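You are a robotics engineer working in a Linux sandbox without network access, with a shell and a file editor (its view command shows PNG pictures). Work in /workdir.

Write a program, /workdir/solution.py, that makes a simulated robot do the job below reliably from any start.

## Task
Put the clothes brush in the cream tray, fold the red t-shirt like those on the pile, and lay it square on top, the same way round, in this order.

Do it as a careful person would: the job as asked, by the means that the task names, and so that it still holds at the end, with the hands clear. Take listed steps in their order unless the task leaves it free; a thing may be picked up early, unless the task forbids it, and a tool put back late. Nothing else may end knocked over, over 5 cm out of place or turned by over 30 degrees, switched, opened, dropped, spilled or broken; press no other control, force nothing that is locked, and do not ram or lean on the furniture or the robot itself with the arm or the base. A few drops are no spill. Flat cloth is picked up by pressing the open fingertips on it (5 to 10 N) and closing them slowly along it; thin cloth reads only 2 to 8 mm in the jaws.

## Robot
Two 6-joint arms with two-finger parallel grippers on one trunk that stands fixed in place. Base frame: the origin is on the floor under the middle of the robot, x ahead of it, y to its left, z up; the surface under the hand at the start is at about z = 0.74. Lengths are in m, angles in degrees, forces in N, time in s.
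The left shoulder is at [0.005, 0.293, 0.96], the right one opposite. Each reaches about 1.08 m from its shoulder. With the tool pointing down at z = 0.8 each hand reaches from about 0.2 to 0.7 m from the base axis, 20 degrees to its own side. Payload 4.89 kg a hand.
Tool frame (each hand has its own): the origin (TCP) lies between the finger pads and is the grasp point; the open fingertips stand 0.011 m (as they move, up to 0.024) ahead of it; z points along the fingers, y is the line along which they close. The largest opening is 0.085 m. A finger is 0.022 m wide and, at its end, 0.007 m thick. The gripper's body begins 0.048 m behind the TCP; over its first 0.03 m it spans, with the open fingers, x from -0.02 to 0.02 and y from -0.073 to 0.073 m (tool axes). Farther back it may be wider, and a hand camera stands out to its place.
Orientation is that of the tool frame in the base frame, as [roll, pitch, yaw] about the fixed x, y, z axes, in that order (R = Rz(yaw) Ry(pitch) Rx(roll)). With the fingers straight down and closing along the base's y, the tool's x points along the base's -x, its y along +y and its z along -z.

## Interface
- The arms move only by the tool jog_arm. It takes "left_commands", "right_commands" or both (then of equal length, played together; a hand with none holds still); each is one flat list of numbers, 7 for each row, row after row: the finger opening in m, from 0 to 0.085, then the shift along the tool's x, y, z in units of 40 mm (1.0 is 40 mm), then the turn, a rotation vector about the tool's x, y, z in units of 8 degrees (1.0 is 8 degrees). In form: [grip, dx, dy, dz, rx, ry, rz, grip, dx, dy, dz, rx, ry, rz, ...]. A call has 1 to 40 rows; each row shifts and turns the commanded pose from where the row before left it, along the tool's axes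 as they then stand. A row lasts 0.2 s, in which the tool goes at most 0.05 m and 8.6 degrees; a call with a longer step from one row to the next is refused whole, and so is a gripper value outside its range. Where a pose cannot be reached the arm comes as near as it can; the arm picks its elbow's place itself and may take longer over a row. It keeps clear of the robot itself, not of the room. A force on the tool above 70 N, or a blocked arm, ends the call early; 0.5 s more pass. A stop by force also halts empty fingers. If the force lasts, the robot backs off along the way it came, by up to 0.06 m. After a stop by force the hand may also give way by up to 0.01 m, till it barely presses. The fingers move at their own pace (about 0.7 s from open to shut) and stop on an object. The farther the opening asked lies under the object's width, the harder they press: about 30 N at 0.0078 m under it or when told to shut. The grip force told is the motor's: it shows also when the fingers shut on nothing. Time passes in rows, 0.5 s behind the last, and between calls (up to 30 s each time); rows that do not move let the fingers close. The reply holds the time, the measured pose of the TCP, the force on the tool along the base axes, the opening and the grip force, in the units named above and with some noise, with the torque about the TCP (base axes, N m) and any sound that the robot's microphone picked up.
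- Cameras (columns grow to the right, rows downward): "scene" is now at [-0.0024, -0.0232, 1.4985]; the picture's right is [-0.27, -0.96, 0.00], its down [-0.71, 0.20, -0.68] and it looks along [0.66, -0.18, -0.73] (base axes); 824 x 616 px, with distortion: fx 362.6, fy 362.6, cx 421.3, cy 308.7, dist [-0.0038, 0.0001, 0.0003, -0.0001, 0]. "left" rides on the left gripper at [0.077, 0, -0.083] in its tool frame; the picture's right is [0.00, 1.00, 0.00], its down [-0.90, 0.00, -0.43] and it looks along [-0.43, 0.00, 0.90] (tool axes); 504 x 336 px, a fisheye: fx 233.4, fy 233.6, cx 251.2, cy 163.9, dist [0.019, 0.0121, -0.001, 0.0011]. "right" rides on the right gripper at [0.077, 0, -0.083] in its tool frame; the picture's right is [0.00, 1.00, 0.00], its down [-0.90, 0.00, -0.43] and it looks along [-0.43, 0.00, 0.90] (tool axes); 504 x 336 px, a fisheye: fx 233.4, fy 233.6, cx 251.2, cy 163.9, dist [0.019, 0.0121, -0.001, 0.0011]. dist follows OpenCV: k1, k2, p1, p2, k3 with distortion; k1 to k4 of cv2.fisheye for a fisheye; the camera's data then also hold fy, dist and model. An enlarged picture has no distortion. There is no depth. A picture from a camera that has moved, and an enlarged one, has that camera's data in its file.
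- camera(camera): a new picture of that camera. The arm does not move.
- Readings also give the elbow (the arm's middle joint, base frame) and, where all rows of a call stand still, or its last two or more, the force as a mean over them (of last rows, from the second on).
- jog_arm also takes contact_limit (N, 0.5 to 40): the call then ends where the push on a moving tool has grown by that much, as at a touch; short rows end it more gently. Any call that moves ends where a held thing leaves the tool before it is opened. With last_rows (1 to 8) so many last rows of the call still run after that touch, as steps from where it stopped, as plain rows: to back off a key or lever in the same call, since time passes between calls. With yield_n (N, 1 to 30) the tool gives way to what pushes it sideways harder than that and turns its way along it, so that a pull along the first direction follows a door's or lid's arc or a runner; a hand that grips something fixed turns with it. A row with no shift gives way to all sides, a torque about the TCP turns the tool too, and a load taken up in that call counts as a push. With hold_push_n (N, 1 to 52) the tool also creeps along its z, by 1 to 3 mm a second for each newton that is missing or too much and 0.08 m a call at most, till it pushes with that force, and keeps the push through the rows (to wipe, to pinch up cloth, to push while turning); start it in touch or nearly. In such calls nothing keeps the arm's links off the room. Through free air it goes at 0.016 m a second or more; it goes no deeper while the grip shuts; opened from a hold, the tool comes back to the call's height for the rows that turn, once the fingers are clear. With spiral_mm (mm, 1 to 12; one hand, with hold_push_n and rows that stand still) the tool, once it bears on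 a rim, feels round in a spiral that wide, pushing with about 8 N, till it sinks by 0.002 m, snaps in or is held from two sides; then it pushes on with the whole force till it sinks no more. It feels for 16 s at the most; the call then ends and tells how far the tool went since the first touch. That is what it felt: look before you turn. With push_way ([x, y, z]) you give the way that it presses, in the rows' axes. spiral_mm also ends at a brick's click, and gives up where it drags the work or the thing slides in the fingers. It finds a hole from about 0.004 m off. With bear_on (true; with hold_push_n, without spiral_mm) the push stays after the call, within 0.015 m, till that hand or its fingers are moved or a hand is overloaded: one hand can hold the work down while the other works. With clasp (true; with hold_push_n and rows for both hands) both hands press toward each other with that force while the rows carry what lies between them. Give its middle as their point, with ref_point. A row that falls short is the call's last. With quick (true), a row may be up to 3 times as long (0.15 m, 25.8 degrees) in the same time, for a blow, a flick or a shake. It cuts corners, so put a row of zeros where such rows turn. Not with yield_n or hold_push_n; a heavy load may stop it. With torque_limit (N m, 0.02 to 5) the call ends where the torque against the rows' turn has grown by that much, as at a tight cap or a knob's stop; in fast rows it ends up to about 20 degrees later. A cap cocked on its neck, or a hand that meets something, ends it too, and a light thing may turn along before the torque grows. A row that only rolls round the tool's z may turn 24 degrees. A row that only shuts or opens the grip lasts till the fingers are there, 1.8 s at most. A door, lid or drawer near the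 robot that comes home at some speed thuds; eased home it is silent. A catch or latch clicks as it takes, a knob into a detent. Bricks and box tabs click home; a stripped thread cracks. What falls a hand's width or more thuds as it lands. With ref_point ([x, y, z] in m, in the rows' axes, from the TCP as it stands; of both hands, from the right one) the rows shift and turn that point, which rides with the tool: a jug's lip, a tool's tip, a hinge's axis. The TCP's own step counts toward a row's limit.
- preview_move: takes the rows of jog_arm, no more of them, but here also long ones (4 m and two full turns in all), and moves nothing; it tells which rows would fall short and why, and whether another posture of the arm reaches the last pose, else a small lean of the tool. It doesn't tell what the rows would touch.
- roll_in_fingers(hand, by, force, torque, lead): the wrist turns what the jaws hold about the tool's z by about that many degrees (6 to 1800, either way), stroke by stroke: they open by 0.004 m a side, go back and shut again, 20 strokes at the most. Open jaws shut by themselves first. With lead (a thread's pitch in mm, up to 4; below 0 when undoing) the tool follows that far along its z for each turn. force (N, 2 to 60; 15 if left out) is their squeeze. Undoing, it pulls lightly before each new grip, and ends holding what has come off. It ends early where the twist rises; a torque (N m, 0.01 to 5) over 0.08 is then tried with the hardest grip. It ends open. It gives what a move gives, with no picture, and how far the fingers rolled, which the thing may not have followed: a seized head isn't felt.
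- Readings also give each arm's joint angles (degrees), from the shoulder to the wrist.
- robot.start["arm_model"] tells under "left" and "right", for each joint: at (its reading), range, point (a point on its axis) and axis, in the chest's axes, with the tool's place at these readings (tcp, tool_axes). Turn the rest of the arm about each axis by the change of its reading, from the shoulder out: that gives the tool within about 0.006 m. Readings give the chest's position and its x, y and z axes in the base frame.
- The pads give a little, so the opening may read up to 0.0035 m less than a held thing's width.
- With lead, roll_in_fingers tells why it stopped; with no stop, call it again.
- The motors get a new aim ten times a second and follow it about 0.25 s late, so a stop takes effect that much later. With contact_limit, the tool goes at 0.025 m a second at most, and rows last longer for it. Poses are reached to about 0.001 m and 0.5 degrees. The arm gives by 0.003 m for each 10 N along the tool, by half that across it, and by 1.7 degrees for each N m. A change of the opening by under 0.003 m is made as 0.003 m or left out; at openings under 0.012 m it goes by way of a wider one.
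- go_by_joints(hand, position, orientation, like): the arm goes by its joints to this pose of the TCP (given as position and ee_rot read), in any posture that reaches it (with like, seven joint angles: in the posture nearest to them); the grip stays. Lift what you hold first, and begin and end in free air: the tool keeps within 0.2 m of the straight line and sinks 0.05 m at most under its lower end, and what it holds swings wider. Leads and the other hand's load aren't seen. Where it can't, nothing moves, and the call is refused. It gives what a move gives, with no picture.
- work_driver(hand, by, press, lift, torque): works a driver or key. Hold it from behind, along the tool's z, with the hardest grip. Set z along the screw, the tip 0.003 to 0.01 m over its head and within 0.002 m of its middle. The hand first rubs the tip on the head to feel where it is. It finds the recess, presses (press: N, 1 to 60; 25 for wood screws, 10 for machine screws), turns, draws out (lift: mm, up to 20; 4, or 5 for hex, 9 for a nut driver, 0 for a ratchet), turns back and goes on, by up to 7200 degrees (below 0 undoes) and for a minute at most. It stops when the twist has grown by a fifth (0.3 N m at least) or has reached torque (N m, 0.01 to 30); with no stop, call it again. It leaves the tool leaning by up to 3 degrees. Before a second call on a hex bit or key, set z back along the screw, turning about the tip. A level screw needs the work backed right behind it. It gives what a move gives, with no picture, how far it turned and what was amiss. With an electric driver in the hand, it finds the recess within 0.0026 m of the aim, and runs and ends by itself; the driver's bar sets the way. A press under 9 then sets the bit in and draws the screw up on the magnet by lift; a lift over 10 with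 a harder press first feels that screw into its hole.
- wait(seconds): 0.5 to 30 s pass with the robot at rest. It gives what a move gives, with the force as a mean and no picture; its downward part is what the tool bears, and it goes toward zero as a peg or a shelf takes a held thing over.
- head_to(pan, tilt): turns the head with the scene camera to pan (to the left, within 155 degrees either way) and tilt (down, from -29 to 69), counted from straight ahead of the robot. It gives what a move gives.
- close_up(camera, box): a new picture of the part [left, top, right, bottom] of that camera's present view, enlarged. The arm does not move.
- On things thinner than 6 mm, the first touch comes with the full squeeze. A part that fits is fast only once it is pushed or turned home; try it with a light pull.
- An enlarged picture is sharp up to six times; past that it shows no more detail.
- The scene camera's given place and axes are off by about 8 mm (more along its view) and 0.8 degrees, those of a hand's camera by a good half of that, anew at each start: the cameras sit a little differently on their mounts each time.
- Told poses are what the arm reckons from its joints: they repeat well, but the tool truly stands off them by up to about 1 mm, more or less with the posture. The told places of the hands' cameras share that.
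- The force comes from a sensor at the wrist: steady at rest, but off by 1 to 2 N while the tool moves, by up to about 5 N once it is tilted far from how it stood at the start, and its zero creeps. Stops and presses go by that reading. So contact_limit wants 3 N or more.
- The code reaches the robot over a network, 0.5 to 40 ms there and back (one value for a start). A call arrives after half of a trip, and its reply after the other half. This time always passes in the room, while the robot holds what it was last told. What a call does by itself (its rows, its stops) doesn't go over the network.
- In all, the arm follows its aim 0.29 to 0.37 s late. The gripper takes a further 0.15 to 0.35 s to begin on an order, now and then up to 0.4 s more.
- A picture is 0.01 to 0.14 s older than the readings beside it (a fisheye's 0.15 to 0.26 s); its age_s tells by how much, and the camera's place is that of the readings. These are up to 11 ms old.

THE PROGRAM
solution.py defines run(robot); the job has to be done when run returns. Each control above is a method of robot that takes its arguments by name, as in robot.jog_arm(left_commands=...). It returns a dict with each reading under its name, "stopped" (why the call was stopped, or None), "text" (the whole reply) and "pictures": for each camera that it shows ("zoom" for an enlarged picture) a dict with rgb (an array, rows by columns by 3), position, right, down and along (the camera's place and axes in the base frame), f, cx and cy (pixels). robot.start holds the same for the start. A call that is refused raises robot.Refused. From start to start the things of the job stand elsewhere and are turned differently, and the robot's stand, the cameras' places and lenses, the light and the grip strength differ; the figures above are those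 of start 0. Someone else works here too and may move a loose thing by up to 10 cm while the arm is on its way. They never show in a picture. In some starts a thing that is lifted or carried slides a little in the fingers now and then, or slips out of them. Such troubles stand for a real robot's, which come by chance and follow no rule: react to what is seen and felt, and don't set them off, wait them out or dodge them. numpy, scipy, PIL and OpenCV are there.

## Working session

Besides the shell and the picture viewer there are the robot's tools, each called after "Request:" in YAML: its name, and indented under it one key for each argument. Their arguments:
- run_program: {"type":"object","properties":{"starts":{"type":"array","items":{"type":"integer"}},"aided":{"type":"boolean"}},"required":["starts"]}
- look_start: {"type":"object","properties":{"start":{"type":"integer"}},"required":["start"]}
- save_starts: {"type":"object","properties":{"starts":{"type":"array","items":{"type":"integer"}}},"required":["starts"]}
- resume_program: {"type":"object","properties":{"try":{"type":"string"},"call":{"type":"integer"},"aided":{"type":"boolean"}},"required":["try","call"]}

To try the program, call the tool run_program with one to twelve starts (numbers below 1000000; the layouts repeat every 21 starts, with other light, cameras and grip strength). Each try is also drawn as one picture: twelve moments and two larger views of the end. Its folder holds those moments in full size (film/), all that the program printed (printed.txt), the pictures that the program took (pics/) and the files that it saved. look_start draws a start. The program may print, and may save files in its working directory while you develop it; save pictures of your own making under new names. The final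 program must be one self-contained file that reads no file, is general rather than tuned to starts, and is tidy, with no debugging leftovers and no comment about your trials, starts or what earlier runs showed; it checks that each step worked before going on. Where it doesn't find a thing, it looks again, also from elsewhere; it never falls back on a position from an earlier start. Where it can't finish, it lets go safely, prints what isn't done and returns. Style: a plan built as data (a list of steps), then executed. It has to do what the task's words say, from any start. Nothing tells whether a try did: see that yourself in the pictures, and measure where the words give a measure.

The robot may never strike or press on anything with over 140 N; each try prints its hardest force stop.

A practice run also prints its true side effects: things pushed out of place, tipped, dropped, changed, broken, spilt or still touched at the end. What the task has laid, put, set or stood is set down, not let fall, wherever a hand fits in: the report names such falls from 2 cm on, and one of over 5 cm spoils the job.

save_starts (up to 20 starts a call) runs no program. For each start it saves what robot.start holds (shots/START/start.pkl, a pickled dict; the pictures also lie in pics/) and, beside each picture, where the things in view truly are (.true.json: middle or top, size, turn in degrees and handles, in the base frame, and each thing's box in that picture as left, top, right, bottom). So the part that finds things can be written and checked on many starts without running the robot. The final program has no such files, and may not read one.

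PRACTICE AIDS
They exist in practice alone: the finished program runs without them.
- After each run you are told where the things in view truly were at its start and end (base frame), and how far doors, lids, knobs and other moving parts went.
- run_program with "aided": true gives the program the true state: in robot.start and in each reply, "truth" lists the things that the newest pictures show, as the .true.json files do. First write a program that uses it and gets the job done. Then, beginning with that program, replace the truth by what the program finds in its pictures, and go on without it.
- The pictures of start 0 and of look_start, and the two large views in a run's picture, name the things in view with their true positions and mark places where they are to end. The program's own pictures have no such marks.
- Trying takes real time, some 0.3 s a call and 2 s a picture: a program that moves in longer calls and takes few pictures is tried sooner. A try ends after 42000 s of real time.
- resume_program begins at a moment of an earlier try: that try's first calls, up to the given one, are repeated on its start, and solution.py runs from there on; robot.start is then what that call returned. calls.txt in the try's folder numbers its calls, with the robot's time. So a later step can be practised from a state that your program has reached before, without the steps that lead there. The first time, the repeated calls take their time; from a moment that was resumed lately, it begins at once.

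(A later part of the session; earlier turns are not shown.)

```bash
cd /workdir && cat dev/lib0.py dev/lib1.py
```

```text
import time
import numpy as np
import cv2
from scipy.spatial.transform import Rotation as Rot

HANDS = ("left", "right")
np.set_printoptions(legacy="1.25", precision=3, suppress=True)
_print = print


def print(*a):
    with open("log.txt", "a") as f:
        _print(*a, file=f)



def rot_of(rpy):
    return Rot.from_euler("xyz", rpy, degrees=True)


def down(yaw=0.0, lean=0.0, lean_dir=0.0):
    """Fingers down, turned by yaw; the tips lean by `lean` towards the heading lean_dir."""
    a = np.radians(lean_dir)
    tilt = Rot.from_rotvec(np.radians(lean) * np.array([np.sin(a), -np.cos(a), 0.0]))
    return tilt * rot_of([180, 0, 180 + yaw])


class Bot:
    def __init__(self, robot):
        self.r = robot
        self.s = robot.start
        self.t0 = time.time()
        self.cmd = {h: (self.pos(h), self.rot(h)) for h in HANDS}
        self.grip = {h: (0.0 if self.s[h + "_grasp_force"] > 5 else float(np.clip(self.s[h + "_opening"], 0, 0.085))) for h in HANDS}

    def pos(self, h):
        return np.array(self.s[h + "_position"], float)

    def rot(self, h):
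        return rot_of(self.s[h + "_ee_rot"])

    def force(self, h):
        return np.array(self.s[h + "_wrist_force"], float)

    def rows(self, h, poses, p=None, R=None):
        p, R = self.cmd[h]
        out = []
        for q, Q, g in poses:
            d = R.inv().apply(np.asarray(q) - p) / 0.04
            w = np.degrees((R.inv() * Q).as_rotvec()) / 8
            out += [float(g), *map(float, d), *map(float, w)]
            p, R = np.asarray(q), Q
        return out

    def play(self, tracks, **kw):
        n = len(next(iter(tracks.values())))
        for i in range(0, n, 40):
            args = {h + "_commands": self.rows(h, t[i:i + 40]) for h, t in tracks.items()}
            self.s = self.r.jog_arm(**args, **kw)
            bad = bool(self.s["stopped"])
            for h, t in tracks.items():
                p, R, self.grip[h] = t[min(n, i + 40) - 1]
                self.cmd[h] = (np.asarray(p, float), R)
                if np.linalg.norm(self.pos(h) - p) > 0.012 or (self.rot(h).inv() * R).magnitude() > 0.06:
                    bad = True
            if bad or "hold_push_n" in kw:
                for h in tracks:
                    self.cmd[h] = (self.pos(h), self.rot(h))
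            if bad:
                print("STOPPED", str(self.s["stopped"])[:70], self.s["text"].split("head pan")[-1][22:200] if not self.s["stopped"] else "")
                break
        return self.s

    def path(self, legs, step=0.04, turn=8.0):
        """legs: list of {hand: (pos|None, rot|None, grip|None)} (optional 'step', 'n')."""
        hands = [h for h in HANDS if any(h in l for l in legs)]
        cur = {h: (*self.cmd[h], self.grip[h]) for h in hands}
        tr = {h: [] for h in hands}
        for l in legs:
            goal = {}
            n = l.get("n", 1)
            for h in hands:
                g = tuple(l.get(h, ())) + (None,) * 3
                goal[h] = tuple(c if x is None else x for c, x in zip(cur[h], g))
                n = max(n, int(np.ceil(np.linalg.norm(np.asarray(goal[h][0]) - cur[h][0]) / l.get("step", step) - 1e-6)),
                        int(np.ceil(np.degrees((cur[h][1].inv() * goal[h][1]).magnitude()) / turn - 1e-6)))
            for h in hands:
                p, R, g0 = cur[h]
                q, Q, g = goal[h]
                w = (R.inv() * Q).as_rotvec()
                for k in range(1, n + 1):
                    f = k / n
                    tr[h].append((p + f * (np.asarray(q) - p), R * Rot.from_rotvec(f * w), g0 + f * (g - g0) if l.get("ramp") else g))
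                cur[h] = (np.asarray(q, float), Q, g)
        return tr

    def go(self, *legs, step=0.04, turn=8.0, **kw):
        return self.play(self.path(legs, step, turn), **kw)

    def pic(self, cam):
        self.last = self.r.camera(camera=cam)
        return self.last["pictures"][cam]

    def zoom(self, cam, box):
        self.last = self.r.close_up(camera=cam, box=[int(v) for v in box])
        return self.last["pictures"]["zoom"]

    def head(self, pan, tilt):
        self.s = self.r.head_to(pan=float(pan), tilt=float(tilt))
        return self.s

    def show(self, tag=""):
        s = self.s
        print(tag, "t", s["time"], "real %.0f" % (time.time() - self.t0), *[f"| {h[0]} {np.round(s[h+'_position'],3).tolist()} F{s[h+'_wrist_force']} o{s[h+'_opening']} g{s[h+'_grasp_force']}" for h in HANDS])

    def tell(self):
        t = truth(self.last, "red t-shirt")
        print("    ", t and {k: t[k] for k in t if k in ("own_corners", "neck", "lies_open", "top_z")})


def project(pic, P):
    P = np.asarray(P, float)
    d = P - pic["position"]
    x, y, z = d @ pic["right"], d @ pic["down"], d @ pic["along"]
    k = pic.get("dist")
    if pic.get("model") == "fisheye":
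        r = np.hypot(x, y) + 1e-12
        t = np.arctan2(r, z)
        t2 = t * t
        s = t * (1 + t2 * (k[0] + t2 * (k[1] + t2 * (k[2] + t2 * k[3])))) / r
        a, b = x * s, y * s
    else:
        z = np.maximum(z, 1e-3)
        a, b = x / z, y / z
        if k is not None:
            r2 = np.minimum(a * a + b * b, 9)
            s = 1 + r2 * (k[0] + r2 * (k[1] + r2 * k[4]))
            a, b = a * s + 2 * k[2] * a * b + k[3] * (r2 + 2 * a * a), b * s + k[2] * (r2 + 2 * b * b) + 2 * k[3] * a * b
    return np.stack([pic["cx"] + pic["f"] * a, pic["cy"] + pic.get("fy", pic["f"]) * b], -1)


def truth(s, name):
    for t in s.get("truth", []):
        if t["name"] == name:
            return t


def ik(h, p, R):
    """Joint angles (deg) q1,q2,q4,q5,q6,q7 of the elbow-up posture and the stretch of the arm, or None."""
    sg = 1.0 if h == "left" else -1.0
    M = np.diag([1, sg, 1.0])
    p = M @ np.asarray(p, float)
    z = M @ R.apply([0, 0, 1.0])
    x = M @ R.apply([1.0, 0, 0])
    w = p - 0.242 * z - [0.06, 0.42, 0.96]
    r = np.hypot(w[0], w[1])
    if r < 0.15:
        return None
    phi = np.arctan2(w[1], w[0]) + np.arcsin(0.134 / r)
    f = np.array([np.cos(phi), np.sin(phi), 0])
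    n = np.array([-np.sin(phi), np.cos(phi), 0])
    a5 = np.cross(z, n)
    if np.linalg.norm(a5) < 1e-6:
        return None
    a5 /= np.linalg.norm(a5)
    w1 = w - 0.1 * a5
    u, v = w1 @ f, w1[2]
    d = np.hypot(u, v)
    c = (d * d - 0.425 ** 2 - 0.392 ** 2) / (2 * 0.425 * 0.392)
    if abs(c) > 1:
        return None
    q4 = np.arccos(c)
    q2 = np.arctan2(u, v) - np.arctan2(0.392 * np.sin(q4), 0.425 + 0.392 * np.cos(q4))
    q5 = q2 + q4 + np.arctan2(a5[2], a5 @ f)
    q6 = np.arccos(-z @ n)
    q7 = np.arctan2(np.cross(a5, -x) @ -z, -x @ a5)
    return np.degrees([-phi, q2, q4, q5, q6, q7]), d


def plan_view(pic, z, x0=0.2, x1=1.4, y0=-1.0, y1=1.0, res=0.002):
    """Top view: rows run towards the robot (-x), columns to the right (-y)."""
    xs = np.arange(x1, x0, -res)
    ys = np.arange(y1, y0, -res)
    X, Y = np.meshgrid(xs, ys, indexing="ij")
    uv = project(pic, np.stack([X, Y, np.full_like(X, z)], -1)).astype(np.float32)
    return cv2.remap(np.ascontiguousarray(pic["rgb"]), uv[..., 0], uv[..., 1], cv2.INTER_LINEAR)


BASE = {"left": np.array([0.06, 0.42]), "right": np.array([0.06, -0.42])}
OTHER = {"left": "right", "right": "left"}
SIDE = {"left": 1.0, "right": -1.0}
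TZ = 0.74


def tip(g):
    return float(np.interp(g, [0, 0.015, 0.03, 0.045, 0.06, 0.085], [0.0236, 0.0239, 0.0234, 0.0213, 0.0185, 0.0106]))


def heading(h, p):
    d = np.asarray(p[:2]) - BASE[h]
    return np.degrees(np.arctan2(d[1], d[0]))


def radial(h, p, lean, yaw=None):
    a = heading(h, p)
    return down(a if yaw is None else yaw, lean, a)


def red(rgb):
    f = np.log(cv2.GaussianBlur(rgb.astype(np.float32), (0, 0), 0.7) + 4)
    return (f[..., 0] - f[..., 1] - 1.2 * np.maximum(f[..., 1] - f[..., 2], 0) > 0.4) & (f[..., 0] > np.log(22))


def red_points(pic, z=TZ + 0.004, res=0.003):
    m = red(plan_view(pic, z, 0.2, 1.4, -1, 1, res))
    m = cv2.morphologyEx(m.astype(np.uint8), cv2.MORPH_OPEN, np.ones((2, 2)))
    i, j = np.nonzero(m)
    return np.stack([1.4 - res * i, 1 - res * j], 1)


def pinch_legs(grasps, g0=0.06, press=0.0015, over=0.04):
    """grasps: {hand: (xy, rot)}"""
    at = lambda z, g: {h: ([xy[0], xy[1], TZ + z], R, g) for h, (xy, R) in grasps.items()}
    return [at(tip(g0) + over, g0), dict(at(tip(g0) + 0.006, g0), step=0.025), dict(at(tip(g0) - press, g0), n=2),
            dict(at(tip(g0) - press, g0 * 0.75), n=1), dict(at(tip(g0 * 0.75) - press, g0 * 0.5), n=1), dict(at(tip(g0 * 0.5) - press, g0 * 0.25), n=1),
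            dict(at(tip(0) - press, 0.0), n=3)]


from scipy import ndimage


def unit(deg):
    a = np.radians(deg)
    return np.array([np.cos(a), np.sin(a)])


def find_front_edge(pic, centre):
    """Heading of the table's depth direction and the offset of its front edge along it."""
    res = 0.005
    x0, x1, y0, y1 = -0.2, 1.5, -1.3, 1.1
    v = plan_view(pic, TZ, x0, x1, y0, y1, res).astype(np.float32)
    seen = v.sum(2) > 0
    f = np.log(cv2.GaussianBlur(v, (0, 0), 1.0) + 6)
    X, Y = np.meshgrid(np.arange(x1, x0, -res), np.arange(y1, y0, -res), indexing="ij")
    r = np.hypot(X - centre[0], Y - centre[1])
    ref = np.median(f[(r < 0.3) & seen & ~red(v)], axis=0)
    d = f - ref
    lum = d.mean(2)
    chroma = np.linalg.norm(d - lum[..., None], axis=2)
    like = np.exp(-(chroma / 0.07) ** 2 - (lum / 0.5) ** 2)
    gx, gy = [-g for g in np.gradient(like)]
    ok = cv2.erode(seen.astype(np.uint8), np.ones((9, 9))) > 0
    ok &= (r < 0.95) & (np.hypot(gx, gy) > 0.02)
    P, G = np.stack([X[ok], Y[ok]], 1), np.stack([gx[ok], gy[ok]], 1)
    best = (0, 0, 0)
    for a in np.arange(-70, 70, 0.25):
        n = unit(a)
        s = (P - centre) @ n
        hist, _ = np.histogram(s, np.arange(-0.7, -0.1, res), weights=G @ n)
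        hist = ndimage.gaussian_filter1d(hist, 1.0)
        k = np.argmax(hist)
        if hist[k] > best[0]:
            best = (hist[k], a, centre @ n - 0.7 + (k + 0.5) * res)
    return best[1], best[2], like


def auto_lean(h, p, limit=0.77):
    """Smallest outward lean that leaves the elbow bent; inward close to the arm's base."""
    r = np.linalg.norm(np.asarray(p[:2]) - BASE[h])
    if r < 0.42:
        return -min(35.0, (0.42 - r) * 200)
    r = np.sqrt(r * r - 0.134 ** 2)
    top = np.interp(p[2], [0.8, 1.0, 1.3], [40, 70, 120])
    a = np.radians(np.arange(0, top + 0.1, 1.0))
    d = np.hypot(r - 0.242 * np.sin(a) - 0.1 * np.cos(a), p[2] - 0.96 + 0.242 * np.cos(a) - 0.1 * np.sin(a))
    return float(np.degrees(a[np.argmax(d <= max(limit, d.min() + 0.004))]))


def easy(h, p, yaw):
    r = np.linalg.norm(np.asarray(p[:2]) - BASE[h])
    return down(yaw, auto_lean(h, p), heading(h, p) + SIDE[h] * np.degrees(np.arcsin(0.134 / max(r, 0.3))))


def yaw_of(R):
    z = R.apply([0, 0, 1.0])
    ax = np.cross(z, [0, 0, -1.0])
    n = np.linalg.norm(ax)
    x = (Rot.from_rotvec(ax / n * np.arctan2(n, -z[2])) * R if n > 1e-9 else R).apply([-1.0, 0, 0])
    return np.degrees(np.arctan2(x[1], x[0]))


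def wrap(a, period=360):
    return (a + period / 2) % period - period / 2


class Bot2(Bot):
    def fly(self, *legs, step=0.049, **kw):
        """legs: {hand: (pos, yaw|None, grip|None)}; the lean follows from the reach."""
        hands = [h for h in HANDS if any(h in l for l in legs)]
        cur = {h: (self.cmd[h][0], yaw_of(self.cmd[h][1])) for h in hands}
        out = []
        for l in legs:
            goal = {}
            for h in hands:
                g = tuple(l.get(h, ())) + (None,) * 3
                goal[h] = (cur[h][0] if g[0] is None else np.asarray(g[0], float), cur[h][1] if g[1] is None else g[1], g[2])
            st = l.get("step", step)
            n = max(1, *[int(np.ceil(max(np.linalg.norm(goal[h][0] - cur[h][0]) / st, abs(goal[h][1] - cur[h][1]) / 8.3) - 1e-6)) for h in hands])
            for k in range(1, n + 1):
                row = {}
                for h in hands:
                    p = cur[h][0] + (goal[h][0] - cur[h][0]) * k / n
                    row[h] = (p, easy(h, p, cur[h][1] + (goal[h][1] - cur[h][1]) * k / n), goal[h][2])
                out.append(row)
            cur = {h: goal[h][:2] for h in hands}
        return self.go(*out, step=0.0495, turn=8.5, **kw)

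    def pinch(self, grasps, g0=0.06, press=0.001, z0=TZ, over=0.05):
        """grasps: {hand: (xy, pleat heading)}"""
        poses = {}
        for h, (xy, yaw) in grasps.items():
            p = np.array([xy[0], xy[1], z0 + 0.02])
            best = None
            for dev in np.arange(-90, 91, 10):
                y = heading(h, p) + wrap(yaw + dev - heading(h, p), 180)
                for lean in range(0, 41, 5):
                    R = down(y, lean, y)
                    k = ik(h, p + [0, 0, over], R)
                    if k and k[1] < 0.805:
                        c = abs(dev) + 1.5 * lean
                        if best is None or c < best[0]:
                            best = (c, y, lean, R)
                        break
            poses[h] = best[1:]
        def at(z, g, e):
            out = {}
            for h, (y, lean, R) in poses.items():
                a = np.radians(lean)
                foot = np.array([*grasps[h][0], z0 + z + 0.009 * np.sin(a)])
                out[h] = (foot - R.apply([0, 0, e]), R, g)
            return out
        top = at(over + 0.04, g0, tip(g0))
        self.fly({h: (top[h][0], poses[h][0], g0) for h in poses})
        self.go(at(over, g0, tip(g0)), dict(at(0.008, g0, tip(g0)), step=0.03), at(0.002, g0, tip(g0)), at(-press, g0, tip(g0)), step=0.049, turn=8.5)
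        f0 = {h: self.force(h)[2] for h in poses}
        t0 = self.s["time"]
        legs = [at(-press, g0 * f, tip(g0 * f) + 0.0008 * k) for k, f in enumerate((0.66, 0.33, 0))]
        self.go(*legs, at(0.002, 0, tip(0)), at(0.004, 0, tip(0)))
        f1 = {h: self.force(h)[2] for h in poses}
        print("   closing took %.1f" % (self.s["time"] - t0), {h: (self.s[h + "_opening"], self.s[h + "_grasp_force"]) for h in poses})
        self.go(at(0.03, 0, tip(0)))
        print("pinch", {h: (round(poses[h][0]), poses[h][1], f0[h], f1[h], self.s[h + "_opening"], self.s[h + "_grasp_force"]) for h in poses}, "t", self.s["time"])

    def stretch(self, force=3.0, most=0.85):
        L, R = self.cmd["left"][0], self.cmd["right"][0]
        w = np.linalg.norm(L - R)
        d = (L - R) / w
        e = (most - w) / 2
        self.go({"left": (L + d * e,), "right": (R - d * e,)}, step=0.02, contact_limit=force)
        w = np.linalg.norm(self.pos("left") - self.pos("right"))
        print("taut at %.3f" % w, self.force("left"), self.force("right"), "t", self.s["time"])
        return w

    def let_go(self, hands=HANDS, g=0.04):
        self.go({h: (None, None, g) for h in hands}, {h: (self.cmd[h][0] - self.cmd[h][1].apply([0, 0, 0.06]),) for h in hands})


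class Desk:
    def __init__(self, a, d):
        self.a, self.d = a, d
        self.n, self.l = unit(a), unit(a + 90)

    def at(self, u, v, z=0.0):
        return np.array([*((u + self.d) * self.n + v * self.l), TZ + z])

    def uv(self, p):
        return np.array([np.asarray(p)[..., :2] @ self.n - self.d, np.asarray(p)[..., :2] @ self.l]).T
```

```bash
cd /workdir && cat dev/lib2.py dev/e7.py; cat dev/tools.py dev/mk.sh dev/fake.py
```

```text
def rect(c, yaw, lx, ly):
    n, l = unit(yaw), unit(yaw + 90)
    return np.array([np.asarray(c[:2]) + a * lx / 2 * n + b * ly / 2 * l for a, b in ((1, 1), (1, -1), (-1, -1), (-1, 1))])


def sample(pic, P):
    uv = project(pic, P).astype(np.float32)
    return cv2.remap(np.ascontiguousarray(pic["rgb"]), uv[..., 0], uv[..., 1], cv2.INTER_LINEAR), uv


class World:
    def __init__(self, b, start=None):
        self.b = b
        p = b.pic("scene") if start is None else start["pictures"]["scene"]
        s = b.last if start is None else start
        self.tray = np.array(truth(s, "cream tray")["centre"])
        br = truth(s, "clothes brush")
        a = br["yaw"] + 90 - 10.5
        self.pile = np.array(br["centre"][:2]) + 0.042 * unit(a) - 0.068 * unit(a + 90)
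        self.pile_yaw = a
        self.T = Desk(*find_front_edge(p, (self.tray[:2] + self.pile) / 2)[:2])
        self.pile_poly = rect(self.pile, a, 0.372, 0.286)
        self.v_left = self.T.uv(self.tray)[1] - 0.05
        self.v_right = self.T.uv(self.pile_poly)[:, 1].max()
        self.vc = (self.v_left + self.v_right) / 2

    def off_pile(self, pic, uv):
        poly = rect(self.pile, self.pile_yaw, 0.44, 0.35)
        hull = cv2.convexHull(project(pic, [[*q, z] for q in poly for z in (TZ, TZ + 0.05)]).astype(np.int32))
        m = np.full(pic["rgb"].shape[:2], 255, np.uint8)
        cv2.fillPoly(m, [hull], 0)
        return cv2.remap(m, uv[..., 0], uv[..., 1], cv2.INTER_NEAREST) > 0

    def hang_length(self, h):
        b = self.b
        pic = b.pic("scene"); b.tell()
        p = b.pos(h)
        side = unit(np.degrees(np.arctan2(p[1], p[0])) + 90)
        S, Z = np.meshgrid(np.arange(-0.15, 0.15, 0.004), np.arange(p[2], TZ, -0.004))
        rgb, uv = sample(pic, np.dstack([p[0] + S * side[0], p[1] + S * side[1], Z]))
        rows = np.nonzero((red(rgb) & self.off_pile(pic, uv)).sum(1) >= 2)[0]
        return 0.004 * rows.max()

    def regrasp(self, h, height):
        b, T, o = self.b, self.T, OTHER[h]
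        v = np.clip(0.0, self.v_right + 0.2, self.v_left - 0.2)
        spot = T.at(max(0.14, 0.55 - T.d), v)
        way = np.array([*unit(T.a + SIDE[h] * 62), 0])
        wait = spot + np.array([*(-0.12 * T.n - SIDE[h] * 0.36 * T.l), 0.25])
        up = spot - 0.06 * way + [0, 0, height]
        p = b.cmd[h][0]
        b.fly({h: ([p[0], p[1], max(p[2], TZ + 0.4)],), o: (wait, heading(o, wait), 0.06)}, {h: (up, heading(h, up))})
        ell = self.hang_length(h)
        end = spot + 0.28 * way + [0, 0, max(ell - 0.19, 0.15)]
        b.fly({h: (spot - 0.06 * way + [0, 0, min(height, ell + 0.03)],)}, {h: (end,), "step": 0.04})
        pic = b.pic("scene"); b.tell()
        u = project(pic, spot + 0.03 * way)
        pic = b.zoom("scene", [u[0] - 120, u[1] - 100, u[0] + 120, u[1] + 80])
        X, Y = np.meshgrid(spot[0] + np.arange(-0.22, 0.22, 0.002), spot[1] + np.arange(-0.22, 0.22, 0.002), indexing="ij")
        rgb, uv = sample(pic, np.dstack([X, Y, np.full_like(X, TZ + 0.005)]))
        m = cv2.morphologyEx((red(rgb) & self.off_pile(pic, uv)).astype(np.uint8), cv2.MORPH_OPEN, np.ones((3, 3))) > 0
        P = np.stack([X[m], Y[m]], 1)
        root = (spot + 0.4 * way)[:2]
        k = np.argmax(np.linalg.norm(P - root, axis=1) * ((P - spot[:2]) @ way[:2] < 0.15))
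        d = P[np.linalg.norm(P - P[k], axis=1) < 0.05].mean(0) - P[k]
        d /= np.linalg.norm(d)
        g = P[k] + 0.02 * d
        print("hang %.3f tip" % ell, P[k])
        b.pinch({o: (g, np.degrees(np.arctan2(d[1], d[0])))}, g0=0.05, over=0.03)
        return ell

    def hand_over(self, h):
        b, o = self.b, OTHER[h]
        p, q = b.cmd[h][0], b.cmd[o][0]
        z = max(p[2] - 0.1, TZ + 0.2)
        b.fly({h: ([p[0], p[1], z],), o: ([q[0], q[1], TZ + 0.35],)})
        b.go({h: (None, None, 0.07)})

    def spread(self, ell, height, u=0.15):
        b, T = self.b, self.T
        w0 = ell - 0.08
        b.fly(self.pair(u, self.vc, height, w0))
        return b.stretch(most=ell + 0.2)

    def pair(self, u, v, z, w, a=0):
        T = self.T
        c, l = T.at(u, v, z), np.array([*unit(T.a + a + 90), 0])
        return {"left": (c + l * w / 2, T.a + a + 45), "right": (c - l * w / 2, T.a + a - 45)}

    def park_and_look(self, u=0.3):
        b, T = self.b, self.T
        L, R = [0.45, max(0.55, self.vc + 0.55), 1.05], [0.48, min(-0.45, self.vc - 0.5), 1.1]
        b.fly({h: (b.cmd[h][0] + [-0.04, 0, 0.08],) for h in HANDS}, {"left": (L, 10, 0.06), "right": (R, 0, 0.06)})
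        p = b.pic("scene"); b.tell()
        u = project(p, T.at(u, self.vc))
        z = b.zoom("scene", [u[0] - 220, u[1] - 150, u[0] + 220, u[1] + 180])
        b.show("parked")
        return z

def run(robot):
    b = Bot2(robot)
    W = World(b, robot.start)
    T = W.T
    heap = np.array(truth(b.s, "red t-shirt")["centre"])
    c = T.at(0.3, W.vc)
    b.head(np.degrees(np.arctan2(c[1], c[0])), 38)
    h = "left" if heap[1] > -0.1 else "right"
    b.fly({h: ([heap[0], heap[1], 0.95], heading(h, heap), 0.06), OTHER[h]: ([0.5, -SIDE[h] * 0.45, 1.05],)}, {h: ([heap[0], heap[1], 0.85],)})
    b.go({h: (None, None, 0.0)})
    W.regrasp(h, 0.75)
    W.hand_over(h)
    h = OTHER[h]
    ell = W.regrasp(h, 0.88)
    w = W.spread(ell, 0.6) - 0.025
    b.fly(W.pair(0.1, W.vc, 0.6, w))
    b.pic("scene"); b.tell()
    um = min(0.55, 1.04 - T.d)
    b.fly(W.pair(-0.0, W.vc, 0.5, w), W.pair(um - 0.15, W.vc, 0.2, w), W.pair(um, W.vc, 0.075, w - 0.02))
    b.pic("scene"); b.tell()
    b.let_go()
    W.park_and_look()
import sys, json, pickle, glob
import numpy as np, cv2
sys.path.insert(0,'/workdir/dev')
from lib0 import project, plan_view, red
def load(f):
    d=json.load(open(f.replace('.png','.json')))
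    d={k:(np.array(v) if isinstance(v,list) else v) for k,v in d.items()}
    d['rgb']=cv2.imread(f)[...,::-1].copy()
    return d
def gridview(f,z,x0,x1,y0,y1,res=0.001,grid=0.1):
    v=plan_view(load(f),z,x0,x1,y0,y1,res)
    o=v.copy()
    for x in np.arange(np.ceil(x0/grid)*grid,x1,grid):
        r=int((x1-x)/res); cv2.line(o,(0,r),(o.shape[1],r),(255,255,0),1); cv2.putText(v,'%.1f'%x,(2,r),0,0.4,(0,0,0),1)
    for y in np.arange(np.ceil(y0/grid)*grid,y1,grid):
        c=int((y1-y)/res); cv2.line(o,(c,0),(c,o.shape[0]),(255,255,0),1); cv2.putText(v,'%.1f'%y,(c,12),0,0.4,(0,0,0),1)
    return cv2.addWeighted(v,0.7,o,0.3,0)
def save(f,ims,cols=None):
    if isinstance(ims,list):
        cols=cols or len(ims)
        h=max(i.shape[0] for i in ims); w=max(i.shape[1] for i in ims)
        W=np.zeros((h*((len(ims)+cols-1)//cols),w*cols,3),np.uint8)
        for k,i in enumerate(ims): W[(k//cols)*h:(k//cols)*h+i.shape[0],(k%cols)*w:(k%cols)*w+i.shape[1]]=i
        ims=W
    cv2.imwrite(f,ims[...,::-1])
#!/bin/bash
cd /workdir; cat dev/lib0.py dev/lib1.py dev/lib2.py "$@" > solution.py
"""Kinematics-only stand-in for catching errors before a slow run."""
import sys, pickle, json, runpy, numpy as np
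from scipy.spatial.transform import Rotation as Rot
sys.path.insert(0,'/workdir/dev')
import lib0
class Refused(Exception): pass
class Fake:
    Refused=Refused
    def __init__(s,i):
        s.start=pickle.load(open(f'/workdir/shots/{i}/start.pkl','rb'))
        T={}
        for c in ['scene','left','right']:
            for t in json.load(open(f'/workdir/shots/{i}/pics/000_{c}.true.json'))['things']: T[t['name']]=t
        s.start['truth']=list(T.values()); s.st=dict(s.start); s.t=0
    def jog_arm(s,contact_limit=None,**kw):
        st=dict(s.st); st['stopped']=None
        for h in ('left','right'):
            c=kw.get(h+'_commands')
            if c is None: continue
            c=np.array(c).reshape(-1,7); assert 1<=len(c)<=40
            if contact_limit: c=c[:max(1,len(c)//3)]; st['stopped']='the force on the tool changed'
            p=np.array(st[h+'_position']); R=Rot.from_euler('xyz',st[h+'_ee_rot'],degrees=True)
            for r in c:
                k=3 if kw.get('quick') else 1
                assert np.linalg.norm(r[1:4])*0.04<=0.05*k and np.linalg.norm(r[4:])*8<=8.6*k and 0<=r[0]<=0.085, r
                p=p+R.apply(r[1:4]*0.04); R=R*Rot.from_rotvec(np.radians(r[4:]*8))
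                q=lib0.ik(h,p,R)
                if q is None or q[1]>0.812 or q[0][2]>160 or abs(q[0][5])>172: print('   !! reach',h,p.round(2),q)
            st[h+'_position']=p.tolist(); st[h+'_ee_rot']=R.as_euler('xyz',degrees=True).tolist(); st[h+'_opening']=max(0.005,round(float(r[0]),3)); n=len(c)
        s.t+=0.6+0.2*n; st['time']=round(s.t,1); s.st=st
        return st
    def camera(s,camera): return dict(s.start)
    def close_up(s,camera,box): return dict(s.start,pictures={'zoom':s.start['pictures'][camera]})
    def head_to(s,pan,tilt): s.t+=1.1; return s.st
    def wait(s,seconds): return s.st
for i in sys.argv[1:]:
    print('--- start',i); runpy.run_path('/workdir/solution.py')['run'](Fake(int(i)))
```

```bash
cd /workdir && rm -f log.txt && cat shots/8/pics/000_scene.true.json | head -80
```

```text
{"time_s": 0.0, "things": [{"name": "clothes brush", "centre": [0.658, -0.372, 0.794], "size": [0.042, 0.13, 0.03], "yaw": -76.0, "tilt": 0, "foot_top_z": [0.779, 0.809], "box": [573, 288, 616, 335]}, {"name": "staff tray", "top": [0.553, 0.391, 0.744], "size": [0.094, 0.184], "yaw": -86.0}, {"name": "red t-shirt", "centre": [0.704, 0.03, 0.781], "corners": [[0.73, 0.147, 0.747], [0.574, 0.096, 0.753], [0.671, -0.079, 0.769], [0.843, 0.004, 0.742]], "top_z": 0.881, "own_corners": [[0.578, 0.097, 0.742], [0.707, 0.048, 0.741], [0.606, -0.031, 0.743], [0.649, 0.12, 0.741]], "lies_open": 0.13, "neck": [0.841, -0.003, 0.749], "box": [375, 263, 470, 350]}, {"name": "folded red t-shirt", "centre": [0.702, -0.436, 0.769], "size": [0.286, 0.372, 0.02], "yaw": -87.0, "tilt": 0, "foot_top_z": [0.76, 0.779], "box": [543, 260, 700, 366]}, {"name": "folded red t-shirt", "centre": [0.72, -0.444, 0.749], "size": [0.286, 0.372, 0.02], "yaw": -89.0, "tilt": 0, "foot_top_z":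 [0.736, 0.762], "box": [550, 292, 694, 368]}, {"name": "cream tray", "centre": [0.553, 0.391, 0.751], "size": [0.1, 0.19, 0.022], "yaw": -86.0, "tilt": 0, "foot_top_z": [0.74, 0.762], "box": [236, 319, 297, 391]}]}
```

View /workdir/start0/pics/000_scene.png

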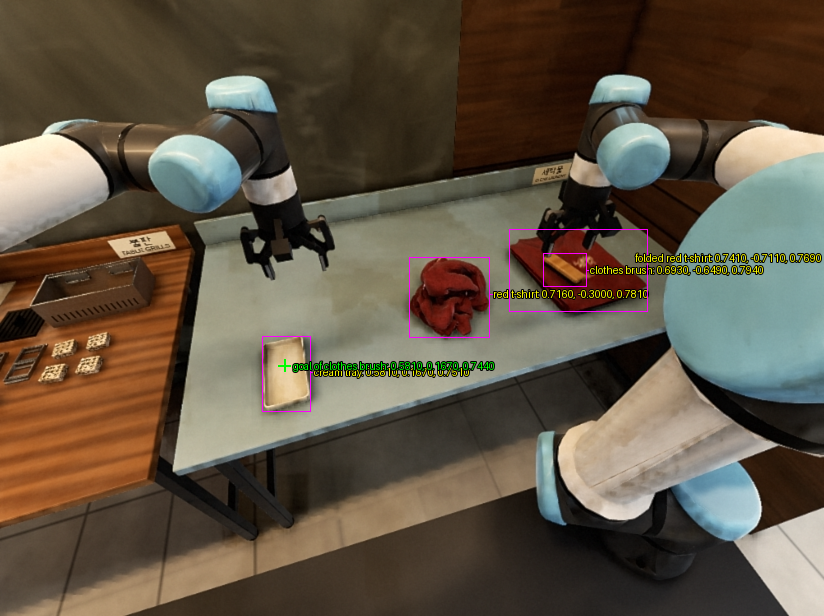

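Request:
run_program:
  starts: [8,1,3,19,14,9]
  aided: true

```text
start 8: the program ran to its end; ended at 67 s after 33 calls; force stops 0; side effects: none; picture: runs/010_start8/film.png
truly, at the start (base frame, m): clothes brush middle [0.658, -0.372, 0.794], turned -76.0 degrees; staff tray top [0.553, 0.391, 0.744], turned -86.0 degrees; red t-shirt middle [0.704, 0.03, 0.781], its own corners (two of the hem, then the upper outer ends) [[0.578, 0.097, 0.742], [0.707, 0.048, 0.741], [0.606, -0.031, 0.743], [0.649, 0.12, 0.741]], the middle of its top edge [0.841, -0.003, 0.749], 13% lying open; folded red t-shirt middle [0.702, -0.436, 0.769], turned -87.0 degrees; folded red t-shirt middle [0.72, -0.444, 0.749], turned -89.0 degrees; cream tray middle [0.553, 0.391, 0.751], turned -86.0 degrees
truly, at the end (base frame, m): clothes brush middle [0.658, -0.372, 0.794], turned -76.0 degrees; staff tray top [0.553, 0.391, 0.744], turned -86.0 degrees; red t-shirt middle [0.826, 0.033, 0.746], its own corners (two of the hem, then the upper outer ends) [[0.759, 0.111, 0.751], [0.957, 0.405, 0.757], [0.504, 0.154, 0.741], [0.991, -0.283, 0.758]], the middle of its top edge [0.673, -0.182, 0.742], 68% lying open; cream tray middle [0.553, 0.391, 0.751], turned -86.0 degrees; folded red t-shirt middle [0.702, -0.436, 0.769], turned -87.0 degrees; folded red t-shirt middle [0.72, -0.444, 0.749], turned -89.0 degrees

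start 1: the program ran to its end; ended at 66 s after 33 calls; force stops 0; side effects: none; picture: runs/010_start1/film.png
truly, at the start (base frame, m): clothes brush middle [0.723, -0.331, 0.794], turned -80.0 degrees; staff tray top [0.69, 0.476, 0.744], turned -93.0 degrees; red t-shirt middle [0.809, 0.129, 0.781], its own corners (two of the hem, then the upper outer ends) [[0.68, 0.189, 0.742], [0.812, 0.147, 0.741], [0.714, 0.063, 0.743], [0.75, 0.215, 0.741]], the middle of its top edge [0.948, 0.102, 0.749], 13% lying open; cream tray middle [0.69, 0.476, 0.751], turned -93.0 degrees; folded red t-shirt middle [0.763, -0.399, 0.769], turned -91.0 degrees
truly, at the end (base frame, m): clothes brush middle [0.723, -0.331, 0.794], turned -80.0 degrees; staff tray top [0.69, 0.476, 0.744], turned -93.0 degrees; red t-shirt middle [0.943, 0.06, 0.746], its own corners (two of the hem, then the upper outer ends) [[0.863, 0.143, 0.742], [1.091, 0.449, 0.742], [0.638, 0.219, 0.741], [1.089, -0.272, 0.745]], the middle of its top edge [0.757, -0.138, 0.742], 67% lying open; cream tray middle [0.69, 0.476, 0.751], turned -93.0 degrees; folded red t-shirt middle [0.763, -0.399, 0.769], turned -91.0 degrees

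start 3: the program ran to its end; ended at 66 s after 33 calls; force stops 0; side effects: none; picture: runs/010_start3/film.png
truly, at the start (base frame, m): clothes brush middle [0.614, -0.428, 0.794], turned -87.0 degrees; staff tray top [0.578, 0.265, 0.744], turned -92.0 degrees; red t-shirt middle [0.72, -0.159, 0.781], its own corners (two of the hem, then the upper outer ends) [[0.579, -0.14, 0.742], [0.717, -0.141, 0.741], [0.649, -0.25, 0.743], [0.638, -0.094, 0.741]], the middle of its top edge [0.86, -0.144, 0.749], 13% lying open; folded red t-shirt middle [0.646, -0.5, 0.769], turned -98.0 degrees; cream tray middle [0.578, 0.265, 0.751], turned -92.0 degrees; folded red t-shirt middle [0.661, -0.514, 0.749], turned -100.0 degrees
truly, at the end (base frame, m): clothes brush middle [0.614, -0.428, 0.794], turned -87.0 degrees; staff tray top [0.578, 0.265, 0.744], turned -92.0 degrees; red t-shirt middle [0.877, -0.095, 0.747], its own corners (two of the hem, then the upper outer ends) [[0.767, -0.334, 0.753], [0.884, -0.391, 0.762], [0.564, -0.074, 0.744], [0.878, 0.201, 0.753]], the middle of its top edge [0.84, 0.182, 0.742], 57% lying open; folded red t-shirt middle [0.646, -0.5, 0.769], turned -98.0 degrees; folded red t-shirt middle [0.661, -0.514, 0.749], turned -100.0 degrees; cream tray middle [0.578, 0.265, 0.751], turned -92.0 degrees

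start 19: the program ran to its end; ended at 68 s after 33 calls; force stops 0; side effects: none; picture: runs/010_start19/film.png
truly, at the start (base frame, m): clothes brush middle [0.57, -0.381, 0.794], turned -82.0 degrees; staff tray top [0.502, 0.41, 0.744], turned -94.0 degrees; red t-shirt middle [0.559, 0.029, 0.781], its own corners (two of the hem, then the upper outer ends) [[0.417, 0.024, 0.742], [0.553, 0.047, 0.741], [0.505, -0.073, 0.743], [0.467, 0.08, 0.741]], the middle of its top edge [0.694, 0.069, 0.749], 13% lying open; folded red t-shirt middle [0.608, -0.449, 0.769], turned -93.0 degrees; cream tray middle [0.502, 0.41, 0.751], turned -94.0 degrees; folded red t-shirt middle [0.625, -0.458, 0.749], turned -95.0 degrees
truly, at the end (base frame, m): clothes brush middle [0.57, -0.381, 0.794], turned -82.0 degrees; staff tray top [0.502, 0.41, 0.744], turned -94.0 degrees; red t-shirt middle [0.752, 0.037, 0.745], its own corners (two of the hem, then the upper outer ends) [[0.523, -0.125, 0.745], [0.502, 0.299, 0.742], [0.882, 0.349, 0.762], [0.854, -0.332, 0.748]], the middle of its top edge [0.751, 0.024, 0.746], 67% lying open; folded red t-shirt middle [0.608, -0.449, 0.769], turned -93.0 degrees; cream tray middle [0.502, 0.41, 0.751], turned -94.0 degrees; folded red t-shirt middle [0.625, -0.458, 0.749], turned -95.0 degrees

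start 14: the program ran to its end; ended at 64 s after 33 calls; force stops 0; side effects: none; picture: runs/010_start14/film.png
truly, at the start (base frame, m): clothes brush middle [0.612, -0.324, 0.794], turned -93.0 degrees; staff tray top [0.454, 0.354, 0.744], turned -91.0 degrees; red t-shirt middle [0.578, 0.013, 0.781], its own corners (two of the hem, then the upper outer ends) [[0.444, 0.064, 0.742], [0.579, 0.031, 0.741], [0.488, -0.06, 0.743], [0.513, 0.095, 0.741]], the middle of its top edge [0.717, -0.004, 0.749], 13% lying open; folded red t-shirt middle [0.635, -0.398, 0.769], turned -104.0 degrees; folded red t-shirt middle [0.648, -0.406, 0.749], turned -106.0 degrees; cream tray middle [0.454, 0.354, 0.751], turned -91.0 degrees
truly, at the end (base frame, m): clothes brush middle [0.612, -0.324, 0.794], turned -93.0 degrees; staff tray top [0.454, 0.354, 0.744], turned -91.0 degrees; red t-shirt middle [0.713, 0.041, 0.746], its own corners (two of the hem, then the upper outer ends) [[0.6, 0.075, 0.741], [0.805, 0.374, 0.759], [0.435, 0.228, 0.742], [0.82, -0.271, 0.753]], the middle of its top edge [0.519, -0.132, 0.742], 63% lying open; folded red t-shirt middle [0.635, -0.398, 0.769], turned -104.0 degrees; folded red t-shirt middle [0.648, -0.406, 0.749], turned -106.0 degrees; cream tray middle [0.454, 0.354, 0.751], turned -91.0 degrees; ceramic stone middle [0.64, 0.822, 0.748], turned -96.0 degrees

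start 9: the program ran to its end; ended at 65 s after 33 calls; force stops 0; side effects: none; picture: runs/010_start9/film.png
truly, at the start (base frame, m): clothes brush middle [0.743, -0.421, 0.794], turned -97.0 degrees; staff tray top [0.615, 0.416, 0.744], turned -89.0 degrees; red t-shirt middle [0.665, -0.023, 0.781], its own corners (two of the hem, then the upper outer ends) [[0.524, 0.0, 0.742], [0.663, -0.005, 0.741], [0.591, -0.112, 0.743], [0.585, 0.044, 0.741]], the middle of its top edge [0.805, -0.012, 0.749], 13% lying open; cream tray middle [0.615, 0.416, 0.751], turned -89.0 degrees
truly, at the end (base frame, m): clothes brush middle [0.743, -0.421, 0.794], turned -97.0 degrees; staff tray top [0.615, 0.416, 0.744], turned -89.0 degrees; red t-shirt middle [0.864, 0.019, 0.746], its own corners (two of the hem, then the upper outer ends) [[0.676, -0.194, 0.744], [0.67, 0.228, 0.741], [1.027, 0.355, 0.754], [1.022, -0.325, 0.758]], the middle of its top edge [0.883, 0.016, 0.752], 66% lying open; cream tray middle [0.615, 0.416, 0.751], turned -89.0 degrees; folded red t-shirt middle [0.761, -0.497, 0.769], turned -108.0 degrees
```

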